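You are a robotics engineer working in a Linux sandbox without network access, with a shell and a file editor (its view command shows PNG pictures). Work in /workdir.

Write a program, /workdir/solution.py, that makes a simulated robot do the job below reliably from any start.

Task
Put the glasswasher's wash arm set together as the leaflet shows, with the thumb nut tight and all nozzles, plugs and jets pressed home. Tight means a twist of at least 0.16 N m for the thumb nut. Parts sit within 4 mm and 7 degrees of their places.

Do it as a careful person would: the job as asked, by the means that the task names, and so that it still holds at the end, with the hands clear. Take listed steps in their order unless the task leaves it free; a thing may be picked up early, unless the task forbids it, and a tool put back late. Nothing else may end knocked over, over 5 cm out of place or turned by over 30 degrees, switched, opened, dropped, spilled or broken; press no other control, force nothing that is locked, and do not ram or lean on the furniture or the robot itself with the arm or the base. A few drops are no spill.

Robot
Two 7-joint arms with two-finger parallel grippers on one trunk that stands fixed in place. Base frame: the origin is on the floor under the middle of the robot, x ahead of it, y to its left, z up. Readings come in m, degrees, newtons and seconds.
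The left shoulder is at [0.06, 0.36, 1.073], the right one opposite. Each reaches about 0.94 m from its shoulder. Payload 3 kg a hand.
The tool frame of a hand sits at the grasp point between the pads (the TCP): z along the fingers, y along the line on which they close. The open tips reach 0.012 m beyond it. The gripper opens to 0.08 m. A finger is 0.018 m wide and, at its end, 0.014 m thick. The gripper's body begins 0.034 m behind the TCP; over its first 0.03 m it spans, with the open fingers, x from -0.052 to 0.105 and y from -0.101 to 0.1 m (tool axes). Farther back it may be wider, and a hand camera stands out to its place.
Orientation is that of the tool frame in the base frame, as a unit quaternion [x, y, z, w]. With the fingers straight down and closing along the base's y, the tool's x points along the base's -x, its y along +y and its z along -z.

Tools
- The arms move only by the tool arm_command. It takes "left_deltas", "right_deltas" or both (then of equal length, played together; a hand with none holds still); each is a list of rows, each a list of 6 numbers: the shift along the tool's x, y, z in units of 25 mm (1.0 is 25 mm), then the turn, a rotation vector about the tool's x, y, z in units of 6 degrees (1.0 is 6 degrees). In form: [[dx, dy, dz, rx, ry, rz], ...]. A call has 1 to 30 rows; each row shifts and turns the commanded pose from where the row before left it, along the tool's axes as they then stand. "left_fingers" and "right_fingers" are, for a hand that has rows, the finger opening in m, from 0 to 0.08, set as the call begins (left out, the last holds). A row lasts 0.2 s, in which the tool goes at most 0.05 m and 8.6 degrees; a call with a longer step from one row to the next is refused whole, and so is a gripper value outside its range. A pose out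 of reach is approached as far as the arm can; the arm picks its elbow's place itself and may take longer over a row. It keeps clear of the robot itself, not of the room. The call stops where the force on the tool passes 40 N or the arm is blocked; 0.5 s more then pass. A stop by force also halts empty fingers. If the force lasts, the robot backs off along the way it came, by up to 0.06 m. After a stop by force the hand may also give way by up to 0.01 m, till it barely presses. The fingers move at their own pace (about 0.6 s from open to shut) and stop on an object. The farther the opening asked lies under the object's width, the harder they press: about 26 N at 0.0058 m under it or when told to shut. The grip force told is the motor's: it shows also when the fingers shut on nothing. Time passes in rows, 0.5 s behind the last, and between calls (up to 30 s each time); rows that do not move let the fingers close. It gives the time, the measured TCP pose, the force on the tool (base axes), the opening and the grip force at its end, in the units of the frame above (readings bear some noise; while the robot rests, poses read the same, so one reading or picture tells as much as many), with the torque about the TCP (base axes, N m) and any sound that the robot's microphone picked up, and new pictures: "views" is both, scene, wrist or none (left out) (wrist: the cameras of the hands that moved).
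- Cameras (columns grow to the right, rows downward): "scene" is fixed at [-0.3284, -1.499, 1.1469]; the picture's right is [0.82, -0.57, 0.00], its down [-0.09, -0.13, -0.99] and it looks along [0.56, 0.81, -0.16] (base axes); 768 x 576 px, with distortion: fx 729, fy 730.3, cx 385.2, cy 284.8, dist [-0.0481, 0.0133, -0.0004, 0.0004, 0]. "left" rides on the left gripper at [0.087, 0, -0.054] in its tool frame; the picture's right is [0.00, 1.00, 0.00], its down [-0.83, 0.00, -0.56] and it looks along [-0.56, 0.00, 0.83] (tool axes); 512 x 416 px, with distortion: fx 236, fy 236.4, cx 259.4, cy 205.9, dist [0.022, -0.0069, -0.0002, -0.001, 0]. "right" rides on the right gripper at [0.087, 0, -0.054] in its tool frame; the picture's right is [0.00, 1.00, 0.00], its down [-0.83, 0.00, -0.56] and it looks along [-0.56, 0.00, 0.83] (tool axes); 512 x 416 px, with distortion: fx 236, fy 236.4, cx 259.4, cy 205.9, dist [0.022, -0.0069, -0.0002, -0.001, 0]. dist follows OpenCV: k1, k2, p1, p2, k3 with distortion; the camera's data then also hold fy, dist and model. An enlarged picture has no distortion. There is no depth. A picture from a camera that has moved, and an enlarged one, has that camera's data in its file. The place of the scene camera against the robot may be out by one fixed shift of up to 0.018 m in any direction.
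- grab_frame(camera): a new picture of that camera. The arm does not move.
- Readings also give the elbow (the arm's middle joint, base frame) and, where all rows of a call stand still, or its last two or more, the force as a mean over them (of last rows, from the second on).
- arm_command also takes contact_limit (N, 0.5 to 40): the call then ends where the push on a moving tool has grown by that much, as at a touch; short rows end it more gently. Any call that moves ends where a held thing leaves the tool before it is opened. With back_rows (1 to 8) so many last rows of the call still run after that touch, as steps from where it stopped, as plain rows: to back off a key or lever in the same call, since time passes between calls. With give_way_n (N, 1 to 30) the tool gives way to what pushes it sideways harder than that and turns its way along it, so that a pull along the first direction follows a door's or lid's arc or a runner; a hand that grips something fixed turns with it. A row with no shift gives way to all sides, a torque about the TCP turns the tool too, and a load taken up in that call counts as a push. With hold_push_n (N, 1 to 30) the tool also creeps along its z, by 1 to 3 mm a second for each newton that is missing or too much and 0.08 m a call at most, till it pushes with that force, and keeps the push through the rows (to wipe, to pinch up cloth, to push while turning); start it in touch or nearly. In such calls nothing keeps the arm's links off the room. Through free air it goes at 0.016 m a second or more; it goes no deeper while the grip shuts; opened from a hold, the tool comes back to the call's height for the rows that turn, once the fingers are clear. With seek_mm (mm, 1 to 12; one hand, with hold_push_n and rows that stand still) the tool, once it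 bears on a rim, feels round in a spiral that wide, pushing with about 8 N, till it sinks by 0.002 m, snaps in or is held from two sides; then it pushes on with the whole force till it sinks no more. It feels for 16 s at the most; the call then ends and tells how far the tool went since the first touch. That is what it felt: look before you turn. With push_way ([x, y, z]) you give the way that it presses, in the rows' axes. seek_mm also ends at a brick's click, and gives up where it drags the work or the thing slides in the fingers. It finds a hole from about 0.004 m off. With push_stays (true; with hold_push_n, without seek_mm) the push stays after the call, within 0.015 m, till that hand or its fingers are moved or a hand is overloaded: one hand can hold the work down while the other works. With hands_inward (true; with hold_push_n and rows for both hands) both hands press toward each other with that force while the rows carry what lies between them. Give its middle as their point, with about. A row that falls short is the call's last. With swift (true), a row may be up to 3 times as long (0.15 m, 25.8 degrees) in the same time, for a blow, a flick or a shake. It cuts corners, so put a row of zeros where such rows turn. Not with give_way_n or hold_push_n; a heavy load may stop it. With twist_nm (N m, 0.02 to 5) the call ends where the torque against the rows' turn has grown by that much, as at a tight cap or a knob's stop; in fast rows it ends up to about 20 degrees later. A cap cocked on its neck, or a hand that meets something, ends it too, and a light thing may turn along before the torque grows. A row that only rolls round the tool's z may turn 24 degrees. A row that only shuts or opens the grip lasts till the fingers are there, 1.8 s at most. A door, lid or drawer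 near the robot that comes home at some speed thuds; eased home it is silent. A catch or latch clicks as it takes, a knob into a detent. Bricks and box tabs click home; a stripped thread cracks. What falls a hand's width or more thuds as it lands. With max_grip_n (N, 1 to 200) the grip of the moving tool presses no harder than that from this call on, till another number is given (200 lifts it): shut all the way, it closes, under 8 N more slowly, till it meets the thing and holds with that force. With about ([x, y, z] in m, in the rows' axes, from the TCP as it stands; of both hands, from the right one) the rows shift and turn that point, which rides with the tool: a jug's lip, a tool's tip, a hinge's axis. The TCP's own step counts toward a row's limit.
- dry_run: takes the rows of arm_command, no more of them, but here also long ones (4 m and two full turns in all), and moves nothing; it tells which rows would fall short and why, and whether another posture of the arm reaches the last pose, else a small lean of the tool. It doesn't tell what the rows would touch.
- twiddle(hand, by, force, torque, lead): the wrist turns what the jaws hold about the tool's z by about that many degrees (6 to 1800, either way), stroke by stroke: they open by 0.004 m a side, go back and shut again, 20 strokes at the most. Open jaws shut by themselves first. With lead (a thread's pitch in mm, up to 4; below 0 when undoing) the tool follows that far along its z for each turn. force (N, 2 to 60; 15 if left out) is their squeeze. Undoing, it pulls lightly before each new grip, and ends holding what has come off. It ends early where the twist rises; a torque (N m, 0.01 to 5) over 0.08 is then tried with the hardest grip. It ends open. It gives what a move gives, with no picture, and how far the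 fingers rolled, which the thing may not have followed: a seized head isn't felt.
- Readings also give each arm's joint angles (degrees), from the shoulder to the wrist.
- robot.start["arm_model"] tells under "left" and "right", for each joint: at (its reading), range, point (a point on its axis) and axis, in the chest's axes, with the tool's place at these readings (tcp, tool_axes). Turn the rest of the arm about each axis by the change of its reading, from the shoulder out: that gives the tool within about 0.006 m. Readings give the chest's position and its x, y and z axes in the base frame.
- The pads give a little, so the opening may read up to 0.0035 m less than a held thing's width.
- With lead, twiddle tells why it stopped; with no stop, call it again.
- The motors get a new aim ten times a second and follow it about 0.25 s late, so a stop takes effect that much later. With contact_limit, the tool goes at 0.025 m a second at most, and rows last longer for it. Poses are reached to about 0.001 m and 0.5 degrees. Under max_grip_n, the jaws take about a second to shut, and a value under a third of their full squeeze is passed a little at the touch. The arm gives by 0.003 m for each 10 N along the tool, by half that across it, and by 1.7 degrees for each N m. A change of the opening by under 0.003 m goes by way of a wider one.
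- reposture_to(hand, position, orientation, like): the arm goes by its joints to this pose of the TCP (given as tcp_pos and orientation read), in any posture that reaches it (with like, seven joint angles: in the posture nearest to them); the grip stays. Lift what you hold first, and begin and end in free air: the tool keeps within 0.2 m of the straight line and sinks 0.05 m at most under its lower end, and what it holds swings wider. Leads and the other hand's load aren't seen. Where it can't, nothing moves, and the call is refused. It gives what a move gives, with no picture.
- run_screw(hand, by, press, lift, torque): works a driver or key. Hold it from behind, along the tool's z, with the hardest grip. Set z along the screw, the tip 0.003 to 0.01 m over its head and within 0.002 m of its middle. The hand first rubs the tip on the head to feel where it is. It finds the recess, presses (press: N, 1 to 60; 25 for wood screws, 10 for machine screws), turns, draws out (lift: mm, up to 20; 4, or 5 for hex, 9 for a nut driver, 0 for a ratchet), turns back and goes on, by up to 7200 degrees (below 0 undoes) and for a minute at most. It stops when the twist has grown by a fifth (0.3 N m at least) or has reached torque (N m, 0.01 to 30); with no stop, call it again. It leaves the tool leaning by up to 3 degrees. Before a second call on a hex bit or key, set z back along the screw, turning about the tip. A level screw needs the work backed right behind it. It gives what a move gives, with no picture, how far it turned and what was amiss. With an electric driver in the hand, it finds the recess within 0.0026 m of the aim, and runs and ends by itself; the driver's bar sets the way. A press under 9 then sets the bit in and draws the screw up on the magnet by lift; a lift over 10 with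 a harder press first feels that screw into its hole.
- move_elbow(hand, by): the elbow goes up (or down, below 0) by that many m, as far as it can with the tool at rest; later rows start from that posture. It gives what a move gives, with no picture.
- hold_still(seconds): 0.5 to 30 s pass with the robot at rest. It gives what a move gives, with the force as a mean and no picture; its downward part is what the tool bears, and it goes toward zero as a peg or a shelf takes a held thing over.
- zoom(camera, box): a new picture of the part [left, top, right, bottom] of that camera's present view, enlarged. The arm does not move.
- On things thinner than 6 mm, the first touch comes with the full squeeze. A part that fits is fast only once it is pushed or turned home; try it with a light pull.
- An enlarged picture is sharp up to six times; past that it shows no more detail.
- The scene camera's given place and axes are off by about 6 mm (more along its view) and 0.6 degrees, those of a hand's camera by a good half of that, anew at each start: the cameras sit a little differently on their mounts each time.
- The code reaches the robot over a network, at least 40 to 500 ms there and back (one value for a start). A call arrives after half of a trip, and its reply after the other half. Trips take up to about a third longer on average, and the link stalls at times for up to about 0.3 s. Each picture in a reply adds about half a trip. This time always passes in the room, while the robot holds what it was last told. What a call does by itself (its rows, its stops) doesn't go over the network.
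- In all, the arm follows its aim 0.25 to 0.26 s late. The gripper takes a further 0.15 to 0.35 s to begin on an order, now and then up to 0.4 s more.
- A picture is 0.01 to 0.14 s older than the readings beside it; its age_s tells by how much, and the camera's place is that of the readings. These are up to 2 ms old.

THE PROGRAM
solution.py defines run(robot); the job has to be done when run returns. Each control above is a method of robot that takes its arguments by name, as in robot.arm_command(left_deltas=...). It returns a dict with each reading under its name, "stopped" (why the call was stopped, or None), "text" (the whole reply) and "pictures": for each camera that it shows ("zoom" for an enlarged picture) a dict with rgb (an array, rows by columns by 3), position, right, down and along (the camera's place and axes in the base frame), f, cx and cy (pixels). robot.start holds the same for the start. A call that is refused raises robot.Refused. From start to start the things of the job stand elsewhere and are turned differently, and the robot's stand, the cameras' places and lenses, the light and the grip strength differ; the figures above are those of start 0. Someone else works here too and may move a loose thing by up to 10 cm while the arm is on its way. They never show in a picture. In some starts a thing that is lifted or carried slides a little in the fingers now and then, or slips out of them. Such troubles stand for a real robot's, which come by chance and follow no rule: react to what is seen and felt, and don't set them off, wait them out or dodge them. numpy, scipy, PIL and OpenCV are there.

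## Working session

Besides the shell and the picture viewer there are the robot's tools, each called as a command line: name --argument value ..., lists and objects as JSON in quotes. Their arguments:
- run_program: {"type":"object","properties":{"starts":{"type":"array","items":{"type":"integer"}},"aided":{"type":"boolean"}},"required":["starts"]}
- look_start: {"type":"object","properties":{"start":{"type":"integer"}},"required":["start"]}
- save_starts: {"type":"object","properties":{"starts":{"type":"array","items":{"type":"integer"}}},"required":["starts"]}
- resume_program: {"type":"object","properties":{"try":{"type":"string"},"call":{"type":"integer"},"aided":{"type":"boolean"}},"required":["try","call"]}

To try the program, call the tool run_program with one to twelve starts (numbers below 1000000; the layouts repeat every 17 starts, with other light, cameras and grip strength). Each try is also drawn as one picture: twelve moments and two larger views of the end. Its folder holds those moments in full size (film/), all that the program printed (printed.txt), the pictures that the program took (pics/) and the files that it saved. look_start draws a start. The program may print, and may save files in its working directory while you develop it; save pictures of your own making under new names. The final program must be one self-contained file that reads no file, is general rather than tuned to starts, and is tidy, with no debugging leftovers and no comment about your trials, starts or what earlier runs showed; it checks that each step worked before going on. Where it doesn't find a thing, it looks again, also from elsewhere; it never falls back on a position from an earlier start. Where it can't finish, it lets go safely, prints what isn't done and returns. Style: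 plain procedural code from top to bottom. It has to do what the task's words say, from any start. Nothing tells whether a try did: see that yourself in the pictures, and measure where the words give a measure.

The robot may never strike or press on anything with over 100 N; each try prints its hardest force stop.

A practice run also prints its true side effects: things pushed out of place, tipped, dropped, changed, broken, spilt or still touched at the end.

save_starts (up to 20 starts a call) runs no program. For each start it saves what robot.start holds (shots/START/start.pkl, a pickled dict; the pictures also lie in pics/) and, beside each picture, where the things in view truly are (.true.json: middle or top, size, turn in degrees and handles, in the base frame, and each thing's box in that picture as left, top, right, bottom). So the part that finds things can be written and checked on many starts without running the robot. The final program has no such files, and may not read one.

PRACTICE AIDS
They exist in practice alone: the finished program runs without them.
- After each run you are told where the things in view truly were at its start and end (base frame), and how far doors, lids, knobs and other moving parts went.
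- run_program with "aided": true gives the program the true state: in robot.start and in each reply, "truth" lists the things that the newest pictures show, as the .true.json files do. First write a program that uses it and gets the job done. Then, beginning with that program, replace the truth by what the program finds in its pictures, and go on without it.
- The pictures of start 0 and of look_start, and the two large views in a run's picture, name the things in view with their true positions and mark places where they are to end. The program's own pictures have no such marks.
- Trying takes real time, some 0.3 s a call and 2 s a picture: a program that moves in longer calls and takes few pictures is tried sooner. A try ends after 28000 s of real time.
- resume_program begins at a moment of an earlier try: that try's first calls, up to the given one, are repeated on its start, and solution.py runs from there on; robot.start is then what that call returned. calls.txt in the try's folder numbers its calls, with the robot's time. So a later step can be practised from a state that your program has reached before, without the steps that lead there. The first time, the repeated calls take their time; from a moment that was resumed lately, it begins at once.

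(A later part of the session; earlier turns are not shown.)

```bash
cd /workdir; cat src/50_room.py src/60_find.py
```

```text
# ---------------------------------------------------------------- keeping clear of things

# The palm, the box on its back, the camera's strut, the camera, the flange and the wrist (tool frame).
HAND_BODY = np.array([[(-20, -101, -105), (20, 101, -34)], [(-52, -18, -80), (-20, 18, -43)],
                      [(20, -8, -100), (75, 8, -60)], [(72, -15, -82), (105, 15, -46)],
                      [(-52, -98, -150), (52, 98, -100)], [(-66, -66, -280), (66, 66, -150)]]) * MM
TRAY_HALF = np.array([165, 135]) * MM
TRAY_FLOOR = 4 * MM
TRAY_RIM = 11 * MM
TRAY = make_shape(lines=[*[((-150, y, 11), (150, y, 11)) for y in (-135, 135)],
                         *[((x, -120, 11), (x, 120, 11)) for x in (-165, 165)]])


def box_skin(low, high, spacing=5 * MM):
    """Points on the faces of a box."""
    counts = np.ceil((np.subtract(high, low)) / spacing).astype(int) + 1
    grid = np.stack(np.meshgrid(*map(np.linspace, low, high, counts)), axis=-1).reshape(-1, 3)
    return grid[(np.isclose(grid, low) | np.isclose(grid, high)).any(axis=1)]


def circle(radius, z, spacing=4 * MM):
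    angles = np.linspace(0, 2 * np.pi, int(2 * np.pi * radius / spacing) + 4, endpoint=False)
    return np.column_stack([radius * np.cos(angles), radius * np.sin(angles), np.full(len(angles), z)])


def skin(kind):
    """Points on the surface of a part, in its own frame."""
    shape = SHAPES[kind]
    if "skin" not in shape:
        points = [box_skin(low, high, 6 * MM) for low, high in shape["boxes"]]
        for a, b in zip(shape["profile"], shape["profile"][1:]):
            points += [circle(*ring) for ring in np.linspace(b, a, int(np.linalg.norm(b - a) / (7 * MM)) + 1, False)]
        shape["skin"] = np.vstack(points + [circle(*ring) for ring in shape["profile"][:1]])
    return shape["skin"]


def bounds(kind):
    return np.array([skin(kind).min(axis=0), skin(kind).max(axis=0)])


def width_of(kind):
    return 2 * bounds(kind)[1, 1]


def section_of(kind):
    """An arm's width and height, without its saddle."""
    return SHAPES[kind]["boxes"][0, 1, 1:] * [2, 1]


def stem_of(kind):
    return SHAPES[kind]["profile"][2, 1]


def middle_of(thing):
    return apply(thing["place"], bounds(thing["kind"]).mean(axis=0))


def furnish(trays):
    """Notes the trays, with their rims, ribs and sockets, and the leaflet that stands behind them."""
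    table = np.mean([tray[2, 3] for tray in trays.values()])
    trays = {side: pose([*tray[:2, 3], table], tray[:3, :3]) for side, tray in trays.items()}
    across = trays["left"][:3, 3] - trays["right"][:3, 3]
    station = pose(trays["right"][:3, 3] + across / 2, turn(UP, bearing(across) - 90))
    rim = box_skin((*-TRAY_HALF, 0), (*TRAY_HALF, 4 * MM), 4 * MM)
    rim = rim[(np.abs(rim[:, :2]) > TRAY_HALF - 6 * MM).any(axis=1) & (rim[:, 2] > 0)] + [0, 0, 8 * MM]
    ribs = [box_skin(np.array([x - 4, near, 12]) * MM, np.array([x + 4, far, 12]) * MM)
            for x in (-85, 85) for near, far in ((-8, 31), (59, 109))]
    sockets = [circle((11 if abs(x + y) == 180 else 8.5) * MM, 16 * MM) + np.array([x, y, 0]) * MM
               for x in (-105, -35, 35, 105) for y in (-75, 0, 75)]
    sheet = box_skin((0, -0.213, 0), (0, 0.213, 0.305), 0.012) @ turn([0, 1, 0], 30).T
    foot = box_skin((0, -0.213, 6 * MM), (0.19, 0.213, 6 * MM), 0.012)
    bench.update(station=station, trays=trays, table=table)
    bench["leaflet"] = apply(station, np.vstack([sheet, foot]) + [TRAY_HALF[0], 0, 0])
    bench["fixed"] = np.vstack([apply(trays["left"], np.vstack([rim, *ribs])),
                                apply(trays["right"], np.vstack([rim, *sockets])), bench["leaflet"]])


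def floor_at(points):
    """The height of the table, the tray or the hub's foot under these points."""
    height = np.zeros(np.shape(points)[:-1])
    for tray in bench["trays"].values():
        height[(np.abs(apply(inverse(tray), points)[..., :2]) < TRAY_HALF).all(axis=-1)] = TRAY_FLOOR
    for hub in things_of("hub"):
        height[np.linalg.norm(apply(inverse(hub["place"]), points)[..., :2], axis=-1) < 73 * MM] = 12 * MM
    return bench["table"] + height


def things_of(kind):
    return [thing for thing in bench["things"] if thing["kind"] == kind]


def put_at(thing, place):
    """Notes a thing's new place. What is mounted on it goes along."""
    change = place @ inverse(thing["place"])
    thing["place"] = place
    for other in bench["things"]:
        if other.get("on") is thing:
            put_at(other, change @ other["place"])


def loose(kind):
    return [thing for thing in things_of(kind) if not thing.get("on") and not thing.get("held")]


def mounted(kind):
    return [thing for thing in things_of(kind) if thing.get("on")]


def load_of(hand):
    return next((thing for thing in bench["things"] if thing.get("held") == hand), None)


def standing(but=None):
    """All things that are not in a hand."""
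    return [thing for thing in bench["things"] if thing is not but and not thing.get("held")]


def forget(thing):
    bench["things"] = [other for other in bench["things"] if other is not thing]


def lose(thing):
    """Gives up a thing that is not where it should be, so that the next survey looks for it."""
    forget(thing)
    raise Trouble(f"the {thing['kind']} is not where it was")


def check_hold(hand):
    """Gives up a load that is no longer between the fingers."""
    thing = load_of(hand)
    if thing and opening(hand) < 0.6 * thing["grip"]:
        forget(thing)
        raise Trouble(f"the {thing['kind']} has slipped out of the fingers")


def obstacles(but=None):
    """Points on everything that stands on the table."""
    return np.vstack([bench["fixed"]] + [apply(thing["place"], skin(thing["kind"])) for thing in standing(but)])


def gap(boxes, place, points, enough=0.03):
    """The least distance from the points to boxes that stand at this place, or enough if it is more."""
    local = apply(inverse(place), points)
    near = ((local > boxes[:, 0].min(axis=0) - enough) & (local < boxes[:, 1].max(axis=0) + enough)).all(axis=1)
    beyond = np.maximum(boxes[:, 0] - local[near, None], local[near, None] - boxes[:, 1])
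    distances = np.linalg.norm(np.maximum(beyond, 0), axis=-1) + np.minimum(beyond.max(axis=-1), 0)
    return distances.min(initial=enough)


def corners_of(boxes):
    return np.vstack([np.where(choice, boxes[:, 1], boxes[:, 0]) for choice in itertools.product((0, 1), repeat=3)])


def floor_gap(tool, boxes):
    corners = apply(tool, corners_of(boxes))
    return (corners[:, 2] - floor_at(corners)).min()


def off_floor(tool, width):
    """This tool pose, raised as far as the hand needs to clear the floor."""
    lowest = min(floor_gap(tool, HAND_BODY) - 2 * MM, floor_gap(tool, finger_blocks(width)[[0, 3]] * MM) - 0.5 * MM)
    return shifted(tool, max(-lowest, 0) * UP)


def clearances(tool, width, points, load=None):
    """How near the hand's body comes to these points or the table, and how near the fingers and their load come."""
    body = min(floor_gap(tool, HAND_BODY), gap(HAND_BODY, tool, points))
    fingers = gap(finger_blocks(width) * MM, tool, points)
    if load:
        fingers = min(fingers, gap(bounds(load["kind"])[None], tool @ load["in hand"], points))
    return body, fingers


def twist(hand, tool):
    """How far the arm's last joint is from the middle of its range at this pose."""
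    return heading(hand, tool) - bearing(tool[:3, 3] - shoulder(hand)) + 45 * SIDE[hand]


def strain(hand, tool):
    """A cost for how awkward this pose is for the arm. It is infinite out of reach."""
    turned, length = abs(twist(hand, tool)) / 150, stretch(hand, tool)
    outward = tool[:2, 2] @ unit((tool[:3, 3] - shoulder(hand))[:2])
    if turned > 1 or length > 0.715 or outward > 0.83:
        return np.inf
    across = -SIDE[hand] * tool[1, 3]
    excess = np.maximum([(length - 0.66) / 0.04, (length - 0.7) / 0.005, (across - 0.1) / 0.1, (outward - 0.65) / 0.15], 0)
    failures = sum(distance(tool, other) < 0.07 and np.trace(tool[:3, :3].T @ other[:3, :3]) > 2.8
                   for other in rig["failed"][hand])
    return 0.5 * turned ** 2 + turned ** 6 + excess @ excess + 5 * failures


def crowding(room, wanted):
    """A cost for having only this much room. It is infinite where things touch."""
    return np.inf if room < 0.5 * MM else 8 * (max(wanted - room, 0) / wanted) ** 3


def effort(hand, tool, width, points, bound=np.inf, load=None):
    """A cost for coming down to this pose from above. The reckoning ends once it passes the bound."""
    cost = strain(hand, tool)
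    for lift, share in ((0, 1), (0.025, 0.2), (0.06, 0.2)):
        if cost >= bound:
            return np.inf
        body, fingers = clearances(shifted(tool, lift * UP), width, points, load)
        cost += share * (crowding(body, 12 * MM) + crowding(fingers, 5 * MM))
    return cost


def easiest(hand, tools, width, points, bound=np.inf):
    """The tool pose of the least effort among these, as (effort, pose)."""
    best = (np.inf, None)
    for tool in sorted(tools, key=lambda tool: strain(hand, tool)):
        best = min(best, (effort(hand, tool, width, points, min(best[0], bound)), tool), key=first)
    return best


def route(hand, goal, width):
    """The shortest way to the goal that keeps clear of everything, as a list of poses."""
    start, points, load = rig["aim"][hand], obstacles(), load_of(hand)
    wanted = min(0.022, *(min(clearances(end, width, points, load)) - 1 * MM for end in (start, goal)))
    front = bench["station"][0, 3] + 0.03
    ways = []
    for rise, fall, round_front in itertools.product(np.arange(0, 0.25, 0.03), np.arange(0, 0.25, 0.03), (0, 1)):
        way = [shifted(start, rise * UP), shifted(goal, fall * UP), goal]
        if round_front:
            way[1:1] = [shifted(p, [min(front - p[0, 3], 0), 0, 0]) for p in way[:2]]
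        ways.append((sum(map(distance, [start] + way, way)) + 0.5 * (rise + fall), way))
    best, most = None, -np.inf
    for _, way in sorted(ways, key=first):
        spare = 0
        for step in path(hand, start, way, 0.025, 10)[1:]:
            near_end = min(distance(step, start), distance(step, goal)) < 0.05
            spare = min(spare, min(clearances(step, width, points, load)) - (wanted if near_end else 0.022),
                        0.717 - stretch(hand, step))
            if spare <= most:
                break
        if spare > most:
            best, most = way, spare
        if most >= 0:
            break
    return [b for a, b in zip([start] + best, best) if not np.allclose(a, b)] or [goal]


def fail_at(hand, tool, reason):
    """Notes a pose as one to be shunned in later plans, and reports the trouble."""
    rig["failed"][hand].append(tool)
    raise Trouble(reason)


def go(hand, goal, fingers=None):
    """Takes the hand through free air to the goal."""
    stopped = move(hand, *route(hand, goal, max(opening(hand), fingers or 0)), rest=1, fingers=fingers)
    check_hold(hand)
    if stopped:
        fail_at(hand, goal, f"the {hand} hand was stopped on its way ({stopped})")


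def park(hand):
    aside = pose([0.33, 0.47 * SIDE[hand], bench["table"] + 0.33], hand_rotation())
    if distance(rig["aim"][hand], aside) > 0.02:
        go(hand, aside)


def travel(hand, goal, fingers=None):
    park(OTHER[hand])
    go(hand, goal, fingers)


# ---------------------------------------------------------------- telling things by their colour and outline

HUES = {"nozzle": (195, 250), "plug": (-20, 18), "jet": (26, 116), "tray": (116, 170)}
GRID = 2 * MM


def hsv(view):
    if "hsv" not in view:
        view["hsv"] = cv2.cvtColor(smooth(view) * rig["white"][view["hand"]] / 255, cv2.COLOR_RGB2HSV)
    return np.moveaxis(view["hsv"], -1, 0)


def coloured(view, kind):
    """Which pixels have the colour of this kind of thing."""
    hue, saturation, value = hsv(view)
    if kind in HUES:
        low, high = HUES[kind]
        return (np.abs(wrap(hue - (low + high) / 2)) < (high - low) / 2) & (saturation > 0.28) & (value > 0.06)
    if kind in ("nut", "strainer"):
        span = int(0.09 * view["f"] / (view["camera"][2, 3] - bench["table"]))
        return (saturation < 0.25) & (value < 0.75 * cv2.blur(value, (span, span)))
    return saturation < 0.2


def cover(view, bodies):
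    """The pixels that these convex bodies, each given by its points, cover in a view."""
    mask = np.zeros(view["rgb"].shape[:2], np.uint8)
    for body in bodies:
        corners = cv2.convexHull(np.round(project(view, body) * 16).astype(np.int32))
        cv2.fillConvexPoly(mask, corners, 1, shift=4)
    return mask > 0


def bodies_of(shape, place):
    rings = [circle(*ring, 2 * MM) for ring in shape["profile"]]
    bodies = [corners_of(box[None]) for box in shape["boxes"]] + [np.vstack(pair) for pair in zip(rings, rings[1:])]
    return [apply(place, body) for body in bodies]


def grown(mask, pixels):
    return cv2.dilate(mask.astype(np.uint8), np.ones((2 * pixels + 1, 2 * pixels + 1))) > 0


def middle_pixel(mask):
    return np.argwhere(mask).mean(axis=0)[::-1]


def hidden(view, things):
    """The pixels that show the fingers, their load, the leaflet or one of these things, but for the hub's foot."""
    bodies = [bench["leaflet"]]
    for shape, place in view["in front"]:
        bodies += bodies_of(shape, place)
    for thing in things:
        bodies += bodies_of(SHAPES[thing["kind"]], thing["place"])[3 * (thing["kind"] == "hub"):]
    return grown(cover(view, bodies), 4) | (view["rgb"].max(axis=-1) == 0)


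def rested(kind, middle, rotation):
    """The pose of a thing, turned like this, that rests on the floor under this middle."""
    position = middle - rotation @ bounds(kind).mean(axis=0)
    position[2] = floor_at(middle) - (skin(kind) @ rotation[2]).min()
    return pose(position, rotation)


def attitude(place):
    return "upright" if place[2, 2] > 0.75 else "upside down" if place[2, 2] < -0.75 else "lying"


def on_table(points, margin=0.0):
    local = apply(inverse(bench["station"]), points)
    return (local[..., 0] > margin - 0.22) & (local[..., 0] < 0.42 - margin) & (np.abs(local[..., 1]) < 0.62 - margin)


def patches(view, kind, known):
    """The patches of a view that have the colour and about the size of this kind of small part."""
    mask = cv2.medianBlur(np.uint8(coloured(view, kind) & ~hidden(view, known)), 3)
    count, labels, stats, middles = cv2.connectedComponentsWithStats(cv2.morphologyEx(mask, cv2.MORPH_CLOSE, np.ones((3, 3))))
    low, high = bounds(kind)
    found = []
    for label in range(1, count):
        point = at_height(view, middles[label], bench["table"] + 0.014)
        scale = view["f"] / apply(inverse(view["camera"]), point)[2]
        if on_table(point) and 0.3 < stats[label, 4] / ((high - low)[0] * scale) ** 2 < 5:
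            corner = np.maximum(middles[label] - 0.03 * scale, 0).astype(int)
            window = tuple(slice(start, start + int(0.06 * scale)) for start in corner[::-1])
            own = binary_fill_holes(labels[window] == label)
            if own.any():
                found.append({"point": point, "mask": own, "rgb": own, "f": view["f"], "camera": view["camera"],
                              "middle": view["middle"] - corner})
    return found


def lay_onto(kind, rotation, patch):
    """Where a part that rests turned like this must be to make the patch, and how well the outlines then agree."""
    place = rested(kind, patch["point"], rotation)
    for _ in range(2):
        drawn = cover(patch, bodies_of(SHAPES[kind], place))
        if not drawn.any():
            return place, 0.0
        here, there = at_height(patch, [middle_pixel(drawn), middle_pixel(patch["mask"])], patch["point"][2])
        place = rested(kind, apply(place, bounds(kind).mean(axis=0)) + there - here, rotation)
    drawn = cover(patch, bodies_of(SHAPES[kind], place))
    return place, (drawn & patch["mask"]).sum() / (drawn | patch["mask"]).sum()


def resting_poses(kind, seen):
    """The ways a small part may rest, with how well each explains these patches of it. The best comes first."""
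    rotations = [np.eye(3), turn([1, 0, 0], 180)] + [turn(UP, yaw) @ turn([0, 1, 0], 90) for yaw in range(0, 360, 12)]
    poses = []
    for rotation in rotations:
        places, agreements = zip(*[lay_onto(kind, rotation, patch) for patch in seen])
        poses.append((np.mean(agreements) + 0.04 * rotation[2, 2].clip(0), places[0]))
    return sorted(poses, key=first, reverse=True)


def find_small(kind, views, known):
    """Nozzles, plugs, jets or the nut, as a list of (how sure, pose)."""
    found = [patch for view in views for patch in patches(view, kind, known)]
    found.sort(key=lambda patch: np.linalg.norm(patch["point"] - patch["camera"][:3, 3]))
    results = []
    while found:
        same = [np.linalg.norm(patch["point"] - found[0]["point"]) < 0.015 for patch in found]
        results.append(resting_poses(kind, list(itertools.compress(found, same))[:3])[0])
        found = list(itertools.compress(found, np.logical_not(same)))
    return results


def edges_from_above(views, height, known):
    """A grid over the bench at this height, with the views' edges on it and the share of green."""
    xs, ys = np.meshgrid(np.arange(-0.24, 0.44, GRID), np.arange(-0.7, 0.7, GRID))
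    grid = np.dstack([xs, ys, np.full(xs.shape, height)]) + bench["station"][:3, 3]
    total, weights = 0, 1e-4
    for view in views:
        pixels = project(view, grid)
        free = sample(np.float32(~hidden(view, known)), pixels) > 0.99
        weight = free * np.exp(-((grid - view["camera"][:3, 3])[..., :2] ** 2).sum(axis=-1, keepdims=True) / 0.22 ** 2)
        layers = [edge_field(sample(smooth(view), pixels)), sample(np.float32(coloured(view, "tray")), pixels)]
        total, weights = total + weight * np.dstack(layers), weights + weight
    return grid, cv2.GaussianBlur(np.float32(total / weights), (0, 0), 1.2)


def likely_spots(kind, roll, views, known, count):
    """Where the edges of a part's upper face best match the edges seen from above, as a list of poses."""
    points, ways = (vectors @ turn([1, 0, 0], roll).T for vectors in outline(SHAPES[kind], 5 * UP, 1 * MM))
    points -= [0, points[:, 1].mean(), min(points[:, 2].min(), 0)]
    top = {"hub": 12 * MM, "wash arm": 16 * MM, "nut": 25.8 * MM}.get(kind, points[:, 2].max())
    grid, layers = edges_from_above(views, top + (6 if kind in ARMS else 2) * MM, known)
    on_top = (np.abs(points[:, 2] - top) < 1.5 * MM) & (np.abs(ways[:, 2]) < 0.1)
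    points, ways = points[on_top], ways[on_top]
    reach = int(np.linalg.norm(points[:, :2], axis=1).max() / GRID) + 2
    layers = cv2.copyMakeBorder(layers, reach, reach, reach, reach, cv2.BORDER_CONSTANT)
    best, yaws = np.full(grid.shape[:2], -1.0), np.zeros(grid.shape[:2])
    for yaw in range(0, 180, 2) if kind in ARMS else [0]:
        kernel = np.zeros((2 * reach + 1, 2 * reach + 1, 3), np.float32)
        wx, wy, _ = (ways @ turn(UP, yaw).T).T
        for share, values in ((1, [wy * wy - wx * wx, -2 * wx * wy, 0 * wx]), (0.75, [0 * wx, 0 * wx, 0 * wx - 0.15])):
            columns, rows, _ = np.round(points * share @ turn(UP, yaw).T / GRID).astype(int).T + reach
            np.add.at(kernel, (rows, columns), np.transpose(values) / len(points))
        score = cv2.matchTemplate(layers, kernel, cv2.TM_CCORR)
        yaws[score > best] = yaw
        best = np.maximum(best, score)
    best[~on_table(grid)] = -1
    spots = []
    for _ in range(count):
        at = np.unravel_index(best.argmax(), best.shape)
        spots.append(rested(kind, grid[at], turn(UP, yaws[at]) @ turn([1, 0, 0], roll)))
        best[np.linalg.norm(grid - grid[at], axis=-1) < 0.02 + reach * GRID / 3] = -1
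    return spots


def nearest(views, point, count=2):
    return sorted(views, key=lambda view: np.linalg.norm(view["camera"][:3, 3] - point))[:count]


def colour_match(kind, place, view):
    """How well (0 to 1) a part's outline, put at this place, is filled with its colour. Of a peg, its head counts."""
    drawn = cover(view, bodies_of(SHAPES[kind], place)[3 * (kind in PEGS):])
    enough = 0.8 if kind in (*ARMS, "hub") else 0.45
    return min(coloured(view, kind)[drawn].mean() / enough, 1) if drawn.any() else 0.0


def rolled(kind, place, degrees):
    middle = pose([0, 0, section_of(kind)[1] / 2])
    return place @ middle @ pose(rotation=turn([1, 0, 0], degrees)) @ inverse(middle)


def edge_support(shape, place, views):
    """The share of a shape's edges, put at this place, that the views show."""
    return refine(shape, place, views, np.full(6, 1e-6), np.eye(3), (), place)[1]


def fit_arm(kind, spot, rolls, views):
    """How sure it is that an arm lies near this spot, rolled by about one of these angles, and its pose."""
    axes = turn(UP, bearing(spot[:3, 0]))
    best = (None, -1)
    for roll in rolls:
        start = rolled(kind, shifted(spot, 4 * MM * UP), roll)
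        best = max(best, fit(SHAPES[kind], start, views, (8, 6, 8), (18, 3, 2), axes), key=second)
        if best[1] > 0.87:
            break
    lines = SHAPES[kind]["lines"]
    ends = dict(SHAPES[kind], rims=[], lines=lines[np.abs(lines[:, :, 0].mean(axis=1)) > 0.1])
    return best[1] * min(edge_support(ends, best[0], views) / 0.5, 1), best[0]


def find_large(kind, views, known):
    """The hub, the arms, the strainer, the rings or the nut, as a list of (how sure, pose)."""
    results = []
    for roll in (0, 90) if kind == "rinse arm" else (0,):
        for spot in likely_spots(kind, roll, views, known, 2 * COUNTS[kind] + 1):
            near = nearest(views, spot[:3, 3])
            if kind in ARMS:
                sure, place = fit_arm(kind, spot, (0,) if roll else (0, 35, -35), near)
            else:
                spot[2, 3] = bench["table"] if kind == "hub" else spot[2, 3]
                sure, place = max((fit(SHAPES[kind], spot, [view], (5, 5, 0), 0)[::-1] for view in near), key=first)
            results.append((sure * colour_match(kind, place, near[0]), place))
            if sum(sure > 0.78 for sure, _ in results) == COUNTS[kind]:
                return results
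    return results
```

```bash
cd /workdir; cat src/65_survey.py src/70_plan.py
```

```text
# ---------------------------------------------------------------- looking round the bench

def tray_in(view):
    """The pose of the green tray on this hand's side, going by its outline and its known size, or None."""
    green = cv2.morphologyEx(np.uint8(coloured(view, "tray")), cv2.MORPH_OPEN, np.ones((3, 3)))
    span = int(view["f"] / 22)
    count, labels, stats, middles = cv2.connectedComponentsWithStats(
        cv2.morphologyEx(green, cv2.MORPH_CLOSE, np.ones((span, span))))
    eye, guess = view["camera"][:3, 3], shoulder(view["hand"])[2] - 0.32
    ours = [label for label in range(1, count) if stats[label, 4] > (0.2 * view["f"]) ** 2
            and at_height(view, middles[label], guess)[1] * SIDE[view["hand"]] > 0.05]
    if not ours:
        return None
    points = at_height(view, np.argwhere(labels == max(ours, key=lambda label: stats[label, 4]))[:, ::-1], guess)
    middle, size, angle = cv2.minAreaRect(np.float32(points[:, :2] / MM))
    scale = 2 * TRAY_HALF.sum() / (sum(size) * MM)
    return pose(eye + (np.array([*middle, guess / MM]) * MM - eye) * scale - TRAY_RIM * UP, turn(UP, wrap(angle, 90)))


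def look_down_on(hand, point):
    """Takes the hand's camera high above this point of the table."""
    rotation = hand_rotation(0, -10)
    eye = point + [-0.09, 0, 0.48]
    go(hand, pose(eye - rotation @ rig["mount"][hand][:3, 3], rotation))


def views_from_above(shift):
    """Each hand looks down on its tray, and then on the middle of the bench."""
    views = []
    for hand in sorted(HANDS, key=lambda hand: SIDE[hand] * tcp(hand)[1, 3]):
        look_down_on(hand, bench["trays"][hand][:3, 3] + shift)
    for hand in HANDS:
        views.append(look_over(hand))
        look_down_on(hand, bench["station"][:3, 3] + shift + [-0.02, 0.05 * SIDE[hand], 0])
        views.append(look_over(hand))
        look_down_on(hand, bench["trays"][hand][:3, 3] + shift)
    return views


def others_near(thing):
    """The shapes and places of the things that may hide part of this one."""
    near = [other for other in standing(but=thing) if distance(other["place"], thing["place"]) < 0.16]
    return [(SHAPES[other["kind"]], other["place"]) for other in near]


def note_spin(arm, place):
    """Notes the turn of the two arms, which the saddle keeps together."""
    wash = mounted("wash arm")[0]
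    put_at(wash, wash["place"] @ pose(rotation=turn(UP, wrap(bearing(place[:3, 0]) - bearing(arm["place"][:3, 0])))))


def follow_arm(arm, view, spin, tilt):
    """Finds a mounted arm, which may have turned and tilted by so many degrees. Notes the turn and returns its pose."""
    place, support = fit(SHAPES[arm["kind"]], arm["place"], [view], (1.5, 1, 0.5), (tilt / 2, tilt, spin),
                         arm["place"][:3, :3], others_near(arm))
    if support < 0.42:
        raise Trouble(f"the {arm['kind']} is not where it was")
    note_spin(arm, place)
    return place


def empty_holes(kind):
    """The seats for this kind of peg that are still to be filled, as (arm, pose). Inner ones come first."""
    holes = []
    for arm, x, side in itertools.product(mounted(HOLES[kind][0]), HOLES[kind][1], (-1, 1)):
        seat = arm["place"] @ pose([side * x * MM, 0, section_of(arm["kind"])[1] - stem_of(kind)])
        if all(distance(seat, peg["place"]) > 0.01 for peg in mounted(kind)):
            holes.append((arm, seat))
    return holes


def shows(view, thing):
    """Whether a loose thing's middle lies in a view, and not behind the hub or what is on it."""
    screens = [other for other in standing() if other.get("on") or other["kind"] == "hub"]
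    return sample(np.float32(~hidden(view, screens)), project(view, middle_of(thing))[None, None]).item() > 0.5


def still_there(thing, views):
    """Whether a loose thing may be taken to be where it was. Pegs in plain sight are rather looked for anew."""
    kind = thing["kind"]
    views = [view for view in nearest(views, middle_of(thing), 3) if shows(view, thing)]
    for view in views if kind not in PEGS else ():
        place, support = fit(SHAPES[kind], thing["place"], [view], (3, 3, 1), 1, blockers=others_near(thing))
        if support * colour_match(kind, place, view) > 0.6:
            return True
    return not views


def recheck_hub(hub, views):
    """Notes where the hub is now, how its arms are turned and which pegs have come to stand in their holes."""
    sure, place = max(find_large("hub", views, []), key=first)
    if sure > 0.4 and distance(place, hub["place"]) > 5 * MM:
        put_at(hub, place)
    hub["measured"] = False
    near = nearest(views, hub["place"][:3, 3])
    for wash in mounted("wash arm"):
        starts = [wash["place"] @ pose(rotation=turn(UP, spin)) for spin in (0, 45, -45, 90)]
        fits = [fit(SHAPES["wash arm"], start, near, (2, 2, 1), (0, 0, 24), blockers=others_near(wash)) for start in starts]
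        note_spin(wash, max(fits, key=second)[0])
    for kind in PEGS:
        for arm, seat in empty_holes(kind):
            if any(colour_match(kind, seat, view) == 1 for view in near):
                bench["things"].append({"kind": kind, "place": seat, "on": arm})


def recognise(views):
    """Brings up to date what is known of the hub and of all loose parts."""
    for hub in things_of("hub"):
        recheck_hub(hub, views)
    for thing in standing():
        if thing["kind"] != "hub" and not thing.get("on") and not still_there(thing, views):
            forget(thing)
    for kind, count in COUNTS.items():
        for find in (find_small,) if kind in PEGS else (find_large, find_small) if kind == "nut" else (find_large,):
            missing = count - len(things_of(kind))
            found = sorted(find(kind, views, standing()), key=first, reverse=True) if missing > 0 else []
            bench["things"] += [{"kind": kind, "place": place} for sure, place in found[:missing]
                                if sure > (0.6 if kind in ARMS else 0.5)]


def missing_parts():
    return [kind for kind, count in COUNTS.items() if len(things_of(kind)) < count]


def survey():
    """Looks the bench over, from up to three sets of places until every part is accounted for."""
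    for _ in range(3):
        bench["surveys"] += 1
        views = views_from_above(0.05 * level(137 * bench["surveys"]) * (bench["surveys"] > 1))
        if not bench["things"]:
            trays = {view["hand"]: (view, tray_in(view)) for view in views[::2]}
            furnish({hand: bench["trays"][hand] if tray is None else fit(TRAY, tray, [view], (6, 6, 8), (0, 0, 1))[0]
                     for hand, (view, tray) in trays.items()})
        recognise(views)
        if not missing_parts():
            return


def free_spots(near):
    """Spots on the table and the trays, as (cost, point). Roomy ones near this point and far from the edge come first."""
    xs, ys = np.meshgrid(np.arange(-0.15, 0.3, 0.025), np.arange(-0.55, 0.56, 0.025))
    spots = apply(bench["station"], np.column_stack([xs.ravel(), ys.ravel(), np.zeros(xs.size)]))
    spots[:, 2] = floor_at(spots)
    rooms = KDTree(obstacles()[:, :2]).query(spots[:, :2])[0]
    costs = 4 * np.clip(1 - rooms / 0.07, 0, 1) ** 2 + 2 * np.linalg.norm(spots - near, axis=1)
    costs += 1.5 * (~on_table(spots, 0.13) & (spots[:, 2] == bench["table"]))
    for hub in things_of("hub"):
        costs += 30 * np.clip(0.21 - np.linalg.norm(spots - hub["place"][:3, 3], axis=1), 0, 1)
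    return sorted(zip(costs[rooms > 0.03], spots[rooms > 0.03]), key=first)


def feel_height(hand, tool, leeway):
    """Lowers the fingertips until they touch, and lifts them again. Returns how far above this pose that was."""
    move(hand, shifted(tool, -leeway * UP), pace=1 * MM, contact_limit=3)
    if force(hand)[2] < 1.5:
        move(hand, shifted(tool, -leeway * UP), pace=1 * MM, contact_limit=3)
    height = (tcp(hand) - tool)[2, 3]
    lift_hand(hand, 0.05)
    if height < 1.5 * MM - leeway:
        raise Trouble("the fingertips felt nothing where they should have")
    return height


def feel_table():
    """Takes the table's height from a light touch of the fingertips."""
    hand, points = "left", obstacles()
    spots = free_spots(bench["trays"][hand][:3, 3] * [0.8, 1, 1])[:12]
    tools = [pose(spot + 12 * MM * UP, hand_rotation(yaw)) for _, spot in spots for yaw in (0, -45)]
    tool = min(tools, key=lambda tool: effort(hand, tool, 0.01, points))
    travel(hand, shifted(tool, 14 * MM * UP), 0.01)
    error = feel_height(hand, tool, 10 * MM) * UP
    furnish({side: shifted(tray, error) for side, tray in bench["trays"].items()})
    for thing in bench["things"]:
        thing["place"] = shifted(thing["place"], error)


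def measure_hub():
    """Finds the hub's axis closely, from two opposite sides, so that the camera's errors cancel."""
    if not things_of("hub"):
        raise Trouble("the hub is not to be seen")
    hub = things_of("hub")[0]
    middle = hub["place"][:3, 3]
    hand = min(HANDS, key=lambda hand: np.linalg.norm(shoulder(hand) - middle) + bool(load_of(hand)))
    views = []
    for side in (-1, 1):
        yaw = bearing(middle - shoulder(hand)) - 20 * SIDE[hand] + 85 * side
        travel(hand, pose(middle + 0.17 * UP, hand_rotation(yaw)))
        views.append(look(hand, apply(hub["place"], [*circle(0.075, 0.012), SPINDLE_TOP * UP]), 6 * MM))
    start = pose([*middle[:2], bench["table"]])
    place, support = fit(SHAPES["hub"], start, views, (6, 6, 0), 0, blockers=others_near(hub))
    if support < 0.38:
        raise Trouble("the hub is not where it was")
    put_at(hub, place)
    hub["measured"] = True


def get_ready():
    """Calibrates the hand cameras and finds the two trays."""
    trays = {}
    for hand in HANDS:
        for ahead, across in ((0.36, 0.27), (0.42, 0.36), (0.3, 0.2)):
            outlook = pose([ahead, across * SIDE[hand], shoulder(hand)[2] + 0.09], hand_rotation())
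            move(hand, shifted(tcp(hand), max(outlook[2, 3] - tcp(hand)[2, 3], 0) * UP), outlook, rest=2, fingers=0.08)
            trays[hand] = tray_in(look_wide(hand)) if calibrate(hand) else None
            if trays[hand] is not None:
                break
        else:
            raise Trouble(f"the {hand} camera does not see its fingers and its tray")
    furnish(trays)
# ---------------------------------------------------------------- choosing how to take and to fit a part

# How high (mm) the fingertips stay above the underside of a part that stands upright.
TIPS = {"strainer": 12, "ring": 1.8, "wash arm": 4, "rinse arm": 3, "nut": 15, "nozzle": 13, "plug": 13, "jet": 12}
YAWS = range(0, 360, 15)
FLIP = pose(rotation=turn([1, 0, 0], 180))
NUT_START_TURN = 225
SPARE_OPENING = 11 * MM
TOPPLE_OPENING = 60 * MM


def roll_of(place):
    """How far an arm is rolled about its length."""
    return np.degrees(np.arctan2(place[2, 1], place[2, 2]))


def on_its_side(thing):
    return thing["kind"] in ARMS and abs(roll_of(thing["place"])) > 55


def span(thing, tool):
    """How wide a thing is between the fingers of a hand at this pose."""
    return np.ptp(apply(inverse(tool) @ thing["place"], skin(thing["kind"]))[:, 1])


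def pinch(over, rotation, tips):
    """The tool pose with the middle of the pads over this point and the fingertips' lowest corner at this height."""
    middle = tips + 9 * MM * (abs(rotation[2, 0]) + abs(rotation[2, 2]))
    return pose(np.array([over[0], over[1], middle]) - 3 * MM * rotation[:, 2], rotation)


def flat_arm_grasps(arm):
    """Ways to grip an arm beside its bore, so that the bore is in sight of the camera."""
    ways = []
    for yaw, pitch, aside, rise in itertools.product((0, 180), (0, -12, 10), (0.03, 0.042), (0, 3 * MM)):
        tool = arm["place"] @ pinch(aside * level(yaw), hand_rotation(yaw, pitch), TIPS[arm["kind"]] * MM + rise)
        ways.append((abs(pitch) / 15 + 30 * (aside - 0.03) + 100 * rise, [tool]))
    return ways


def rolled_arm_grasps(arm):
    """Ways to grip an arm that leans on something or lies on its side. The hand may lean along with it."""
    axis, roll = arm["place"][:3, 0], roll_of(arm["place"])
    leans = (0,) if on_its_side(arm) else (15, 8, 0)
    ways = []
    for lean, depth, aside, yaw in itertools.product(leans, (4, 2, -0.5), (0, -0.03, 0.03, -0.06, 0.06), (0, 180)):
        frame = pose(middle_of(arm) + aside * axis, turn(axis, lean * np.sign(roll)))
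        tool = frame @ pinch(0 * UP, hand_rotation(bearing(axis) + yaw), -depth * MM)
        raised = off_floor(tool, span(arm, tool) + SPARE_OPENING)
        ways.append((10 * abs(aside) + (4 - depth + distance(raised, tool) / MM) ** 2 / 8, [raised]))
    return ways


def upright_grasps(thing, pitches):
    tips = TIPS[thing["kind"]] * MM
    return [((pitch / 22) ** 2 + 0.1 * (pitch < 0) + 400 * rise,
             [thing["place"] @ pinch(0 * UP, hand_rotation(yaw, pitch), tips + rise) for yaw in YAWS])
            for rise in (0, 3 * MM) for pitch in pitches]


def upside_down_grasps(thing):
    """Ways to grip a part that stands on its head. Leaning ones allow it to be laid on its side."""
    crown = thing["place"] @ pose(bounds(thing["kind"])[1, 2] * UP) @ FLIP
    return [(100 * tips + 6 * (pitch == 0), [crown @ pinch(0 * UP, hand_rotation(yaw, pitch), tips) for yaw in YAWS])
            for pitch in (-45, 28, 0) for tips in (2 * MM, 5 * MM)]


def leaning_grasps(peg):
    """Ways to grip a lying peg's head with the hand leaning so far that the peg can be turned upright."""
    head = apply(peg["place"], UP * (stem_of(peg["kind"]) + 11 * MM))
    return [(cost, [pinch(head, hand_rotation(bearing(peg["place"][:3, 2]) + yaw, pitch), floor_at(head) + 1.2 * MM)])
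            for cost, yaw, pitch in ((0, 0, -45), (0.5, 180, 27))]


def lying_grasps(thing):
    """Ways to get a lying part out of a tight spot: across it, askew or end to end, and off its middle or high up."""
    kind, axis, middle = thing["kind"], thing["place"][:3, 2], middle_of(thing)
    floor = floor_at(middle)
    leans = ((0, 0), (-20, 0), (0, -10), (0, 10))
    shifts = ((0, 0), (0, -3.5), (0, 3.5), (-4, 0), (4, 0))
    ways = []
    for skew, (pitch, roll), shift, tips in itertools.product((0, 90, -25, 25), leans, shifts, (1.2, 4.5, 8.8)):
        cost = np.hypot(*shift) / 4 + abs(roll) / 10 + (skew != 0) + 12 * (tips * MM / width_of(kind)) ** 3
        for yaw in bearing(axis) + skew + np.array([0, 180]):
            over = middle + 4 * MM * axis * (skew != 90) + turn(UP, yaw)[:, :2] @ shift * MM
            tool = pinch(over, hand_rotation(yaw, pitch, roll), floor + tips * MM)
            ways.append((cost, [off_floor(tool, width_of(kind) + SPARE_OPENING) if roll else tool]))
    return sorted(ways, key=first)


def grasps(thing, direct):
    """Ways to grip a thing, as (cost, tool poses that hold it alike). From a direct one it can be fitted at once."""
    kind, rest = thing["kind"], attitude(thing["place"])
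    if kind in ARMS and abs(roll_of(thing["place"])) < 20:
        return flat_arm_grasps(thing)
    if kind in ARMS:
        return [] if direct else rolled_arm_grasps(thing)
    if rest == "lying":
        return (leaning_grasps(thing) if kind in PEGS else []) + ([] if direct else lying_grasps(thing))
    if rest == "upside down" and kind in (*PEGS, "nut"):
        return [] if direct else upside_down_grasps(thing)
    return upright_grasps(thing, [0] if direct and kind == "nut" else [0, 12, -12, 24, -24, -36, -47])


def open_seats(kind, any_hole):
    """Where the next part of this kind may go, as (cost, what it goes on, pose). Inner holes are filled first."""
    if kind in PEGS:
        holes = [(distance(seat, arm["place"]), arm, seat) for arm, seat in empty_holes(kind)]
        return [(0, arm, seat) for radius, arm, seat in holes if any_hole or radius < holes[0][0] + 0.01]
    hub = things_of("hub")[0]
    height = [z for name, z in STACK if name == kind][len(mounted(kind))]
    seat = shifted(hub["place"], height * MM * UP)
    if kind == "wash arm":
        return [(spread_cost(seat, yaw), hub, pose(seat[:3, 3], turn(UP, yaw))) for yaw in range(0, 180, 15)]
    if kind == "rinse arm":
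        wash = mounted("wash arm")[0]
        return [(0, wash, pose(seat[:3, 3], wash["place"][:3, :3] @ turn(UP, 90)))]
    return [(0, hub, seat)]


def spread_cost(seat, yaw):
    """A cost for having the wash arm at this bearing: its ends should be alike in reach and not hang over loose parts."""
    place = pose(seat[:3, 3], turn(UP, yaw))
    reach = abs(level(yaw) @ unit((seat[:3, 3] - shoulder("right")) * [1, 1, 0]))
    covered = 0
    for thing in bench["things"]:
        if thing["kind"] in (*PEGS, "ring", "nut") and not thing.get("on"):
            x, y = np.abs(apply(inverse(place), thing["place"][:3, 3])[:2])
            covered += min(np.hypot(max(x - 0.146, 0), y), np.hypot(x, max(y - 0.122, 0))) < 0.055
    return 4 * reach ** 2 + 0.4 * covered + crowding(gap(bounds("wash arm")[None], place, bench["leaflet"]), 0.02)


def release_lift(thing, seat):
    """How far above its seat a part must be let go, lest the spindle meet the palm."""
    if thing["kind"] not in ("strainer", "ring"):
        return 0.0
    tool = seat @ inverse(thing["in hand"])
    return max(bench["table"] + SPINDLE_TOP - 0.030 - tool[2, 3], 0)


def view_cost(hand, tool, seat, arm, points):
    """A cost for the view of a hole: it is best along the arm, and nothing should stand in the way."""
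    hole, eye = seat[:3, 3] + 0.011 * UP, camera_at(hand, shifted(tool, 0.012 * UP))[:3, 3]
    sight = np.array([[(-1 * MM, -1 * MM, 0.012), (1 * MM, 1 * MM, np.linalg.norm(eye - hole))]])
    above = points[points[:, 2] > hole[2]]
    blocked = gap(sight, pose(hole, turn_between(UP, eye - hole)), above) < 1 * MM
    return 1.5 * (tool[:3, 1] @ arm["place"][:3, 0]) ** 2 + 3 * blocked


def fit_to_mount(thing):
    """Whether a part is held square enough to be brought to its seat."""
    kind, axes = thing["kind"], thing["in hand"][:3, :3]
    if kind in ARMS and abs(axes[1, 2]) > np.sin(np.radians(5)):
        return False
    return angle_between(axes[:, 2], -UP) < (4 if kind == "nut" else 68 if kind in PEGS else 40)


def best_seat(hand, thing, points, bound=np.inf):
    """The easiest seat for a part held like this, as (cost, what it goes on, the part's pose there)."""
    kind, grip = thing["kind"], inverse(thing["in hand"])
    sideways = angle_between(thing["in hand"][:3, 2], -UP) > 40
    options = []
    for cost, base, seat in open_seats(kind, sideways) if fit_to_mount(thing) else ():
        for spin in (0, 180) if kind in ARMS else YAWS:
            place = seat @ pose(rotation=turn(UP, spin))
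            lift = 0.013 if kind == "nut" else 3.5 * MM if sideways else release_lift(thing, seat)
            tool = shifted(place @ grip, lift * UP)
            turned = strain(hand, tool @ pose(rotation=turn(UP, NUT_START_TURN))) / 4 if kind == "nut" else 0
            if kind != "nut" or 85 < twist(hand, tool) < 135:
                options.append((cost + turned + strain(hand, tool), cost + turned, base, place, tool))
    best = (np.inf, None, None)
    for least, cost, base, place, tool in sorted(options, key=first):
        if least >= min(best[0], bound):
            break
        cost += effort(hand, tool, width_of(kind) + 6 * MM, points, min(best[0], bound) - cost)
        if kind in PEGS and cost < best[0]:
            cost += view_cost(hand, tool, place, base, points)
        best = min(best, (cost, base, place), key=first)
    return best


def best_grasp(thing, direct):
    """The easiest grip of a loose thing, as (cost, hand, tool pose). A direct one also reckons with fitting it."""
    points = obstacles(but=thing)
    best = (np.inf, None, None)
    for (cost, tools), hand in itertools.product(grasps(thing, direct), HANDS):
        if cost < best[0]:
            more, tool = easiest(hand, tools, span(thing, tools[0]) + SPARE_OPENING, points, best[0] - cost)
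            cost += more
            if direct and cost < best[0]:
                held = {"kind": thing["kind"], "in hand": inverse(tool) @ thing["place"]}
                cost += best_seat(hand, held, points, best[0] - cost)[0]
            best = min(best, (cost, hand, tool), key=first)
    return best


def best_spin(planner):
    """The planner's best result, and by how many degrees the mounted arms should be turned first to get it."""
    best, chosen = planner(), 0
    best_cost = best[0]
    for wash in mounted("wash arm"):
        home = wash["place"]
        for spin in (25, -25, 50, -50, 80, -80):
            bother = 3 + abs(spin) / 80
            put_at(wash, home @ pose(rotation=turn(UP, spin)))
            if best_cost > bother + 2 and gap(bounds("wash arm")[None], wash["place"], bench["leaflet"]) > 8 * MM:
                plan = planner()
                if plan[0] + bother < best_cost:
                    best, best_cost, chosen = plan, plan[0] + bother, spin
        put_at(wash, home)
    return best, chosen


def best_topple(arm):
    """The easiest way to tip an arm from its side onto its back with one pad, as (cost, hand, first pose, last pose)."""
    kind, place, middle, points = arm["kind"], arm["place"], middle_of(arm), obstacles(but=arm)
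    away = -unit(place[:3, 2] * [1, 1, 0])
    flat = rested(kind, middle + section_of(kind).mean() * away, rolled(kind, place, -roll_of(place))[:3, :3])
    room = gap(bounds(kind)[None], flat, points) * lies_on_table(kind, flat)
    over = middle + (TOPPLE_OPENING / 2 - section_of(kind)[1] / 2 - 5 * MM) * away
    best = (np.inf, None, None, None)
    for hand, yaw in itertools.product(HANDS, (0, 180)):
        start = pinch(over, hand_rotation(bearing(place[:3, 0]) + yaw), middle[2] + 4.5 * MM)
        end = shifted(start, 0.025 * away + 0.009 * UP)
        cost = crowding(room, 0.015) + sum(effort(hand, tool, TOPPLE_OPENING, points) for tool in (start, end))
        best = min(best, (cost, hand, start, end), key=first)
    return best


def lies_on_table(kind, place):
    return on_table(apply(place, corners_of(bounds(kind)[None])), 0.025).all()


def laying_pitch(thing):
    """The hand's pitch for putting its load down, and the direction (tool frame) that will point up once that rests."""
    axes = thing["in hand"][:3, :3]
    if thing["kind"] in ARMS:
        upward = axes[:, 2] if abs(axes[1, 2]) < 0.82 else -np.sign(axes[2, 1]) * axes[:, 1]
        return -wrap(np.degrees(np.arctan2(axes[2, 0], axes[0, 0])), 180), upward
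    upright = np.degrees(np.arctan2(-axes[0, 2], -axes[2, 2])) if abs(axes[1, 2]) < 0.7 else 0
    pitch = upright if abs(upright) < 40 else upright - 90 * np.sign(upright)
    return np.clip(pitch, -47, 30), hand_rotation(0, pitch)[2]


def retake_cost(thing, points, bound):
    """A cost for the next thing to be done with a part that rests like this."""
    if on_its_side(thing):
        return best_topple(thing)[0]
    return min((cost + easiest(hand, tools, width_of(thing["kind"]) + SPARE_OPENING, points, bound)[0]
                for cost, tools in grasps(thing, True) for hand in HANDS), default=0)


def best_resting_place(hand, thing):
    """Where to put a part down so that it can be taken up again to be fitted, as (tool pose, the part's pose)."""
    kind, points, width = thing["kind"], obstacles(), opening(hand) + SPARE_OPENING
    pitch, upward = laying_pitch(thing)
    best = (np.inf, None, None)
    for spot_cost, spot in free_spots(tcp(hand)[:3, 3])[:150]:
        if spot_cost + 1.5 > best[0]:
            break
        for yaw in range(0, 360, 30):
            rotation = hand_rotation(yaw, pitch)
            held = rotation @ thing["in hand"][:3, :3]
            tool = off_floor(rested(kind, spot, held) @ inverse(thing["in hand"]), width)
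            cost = spot_cost + effort(hand, tool, width, points, best[0] - spot_cost, thing)
            place = rested(kind, spot, turn_between(rotation @ upward, UP) @ held)
            if cost < best[0] and lies_on_table(kind, place):
                cost += retake_cost({"kind": kind, "place": place}, points, best[0] - cost)
                best = min(best, (cost, tool, place), key=first)
    if best[1] is None:
        raise Trouble(f"there is no room to put the {kind} down")
    return best[1:]
```

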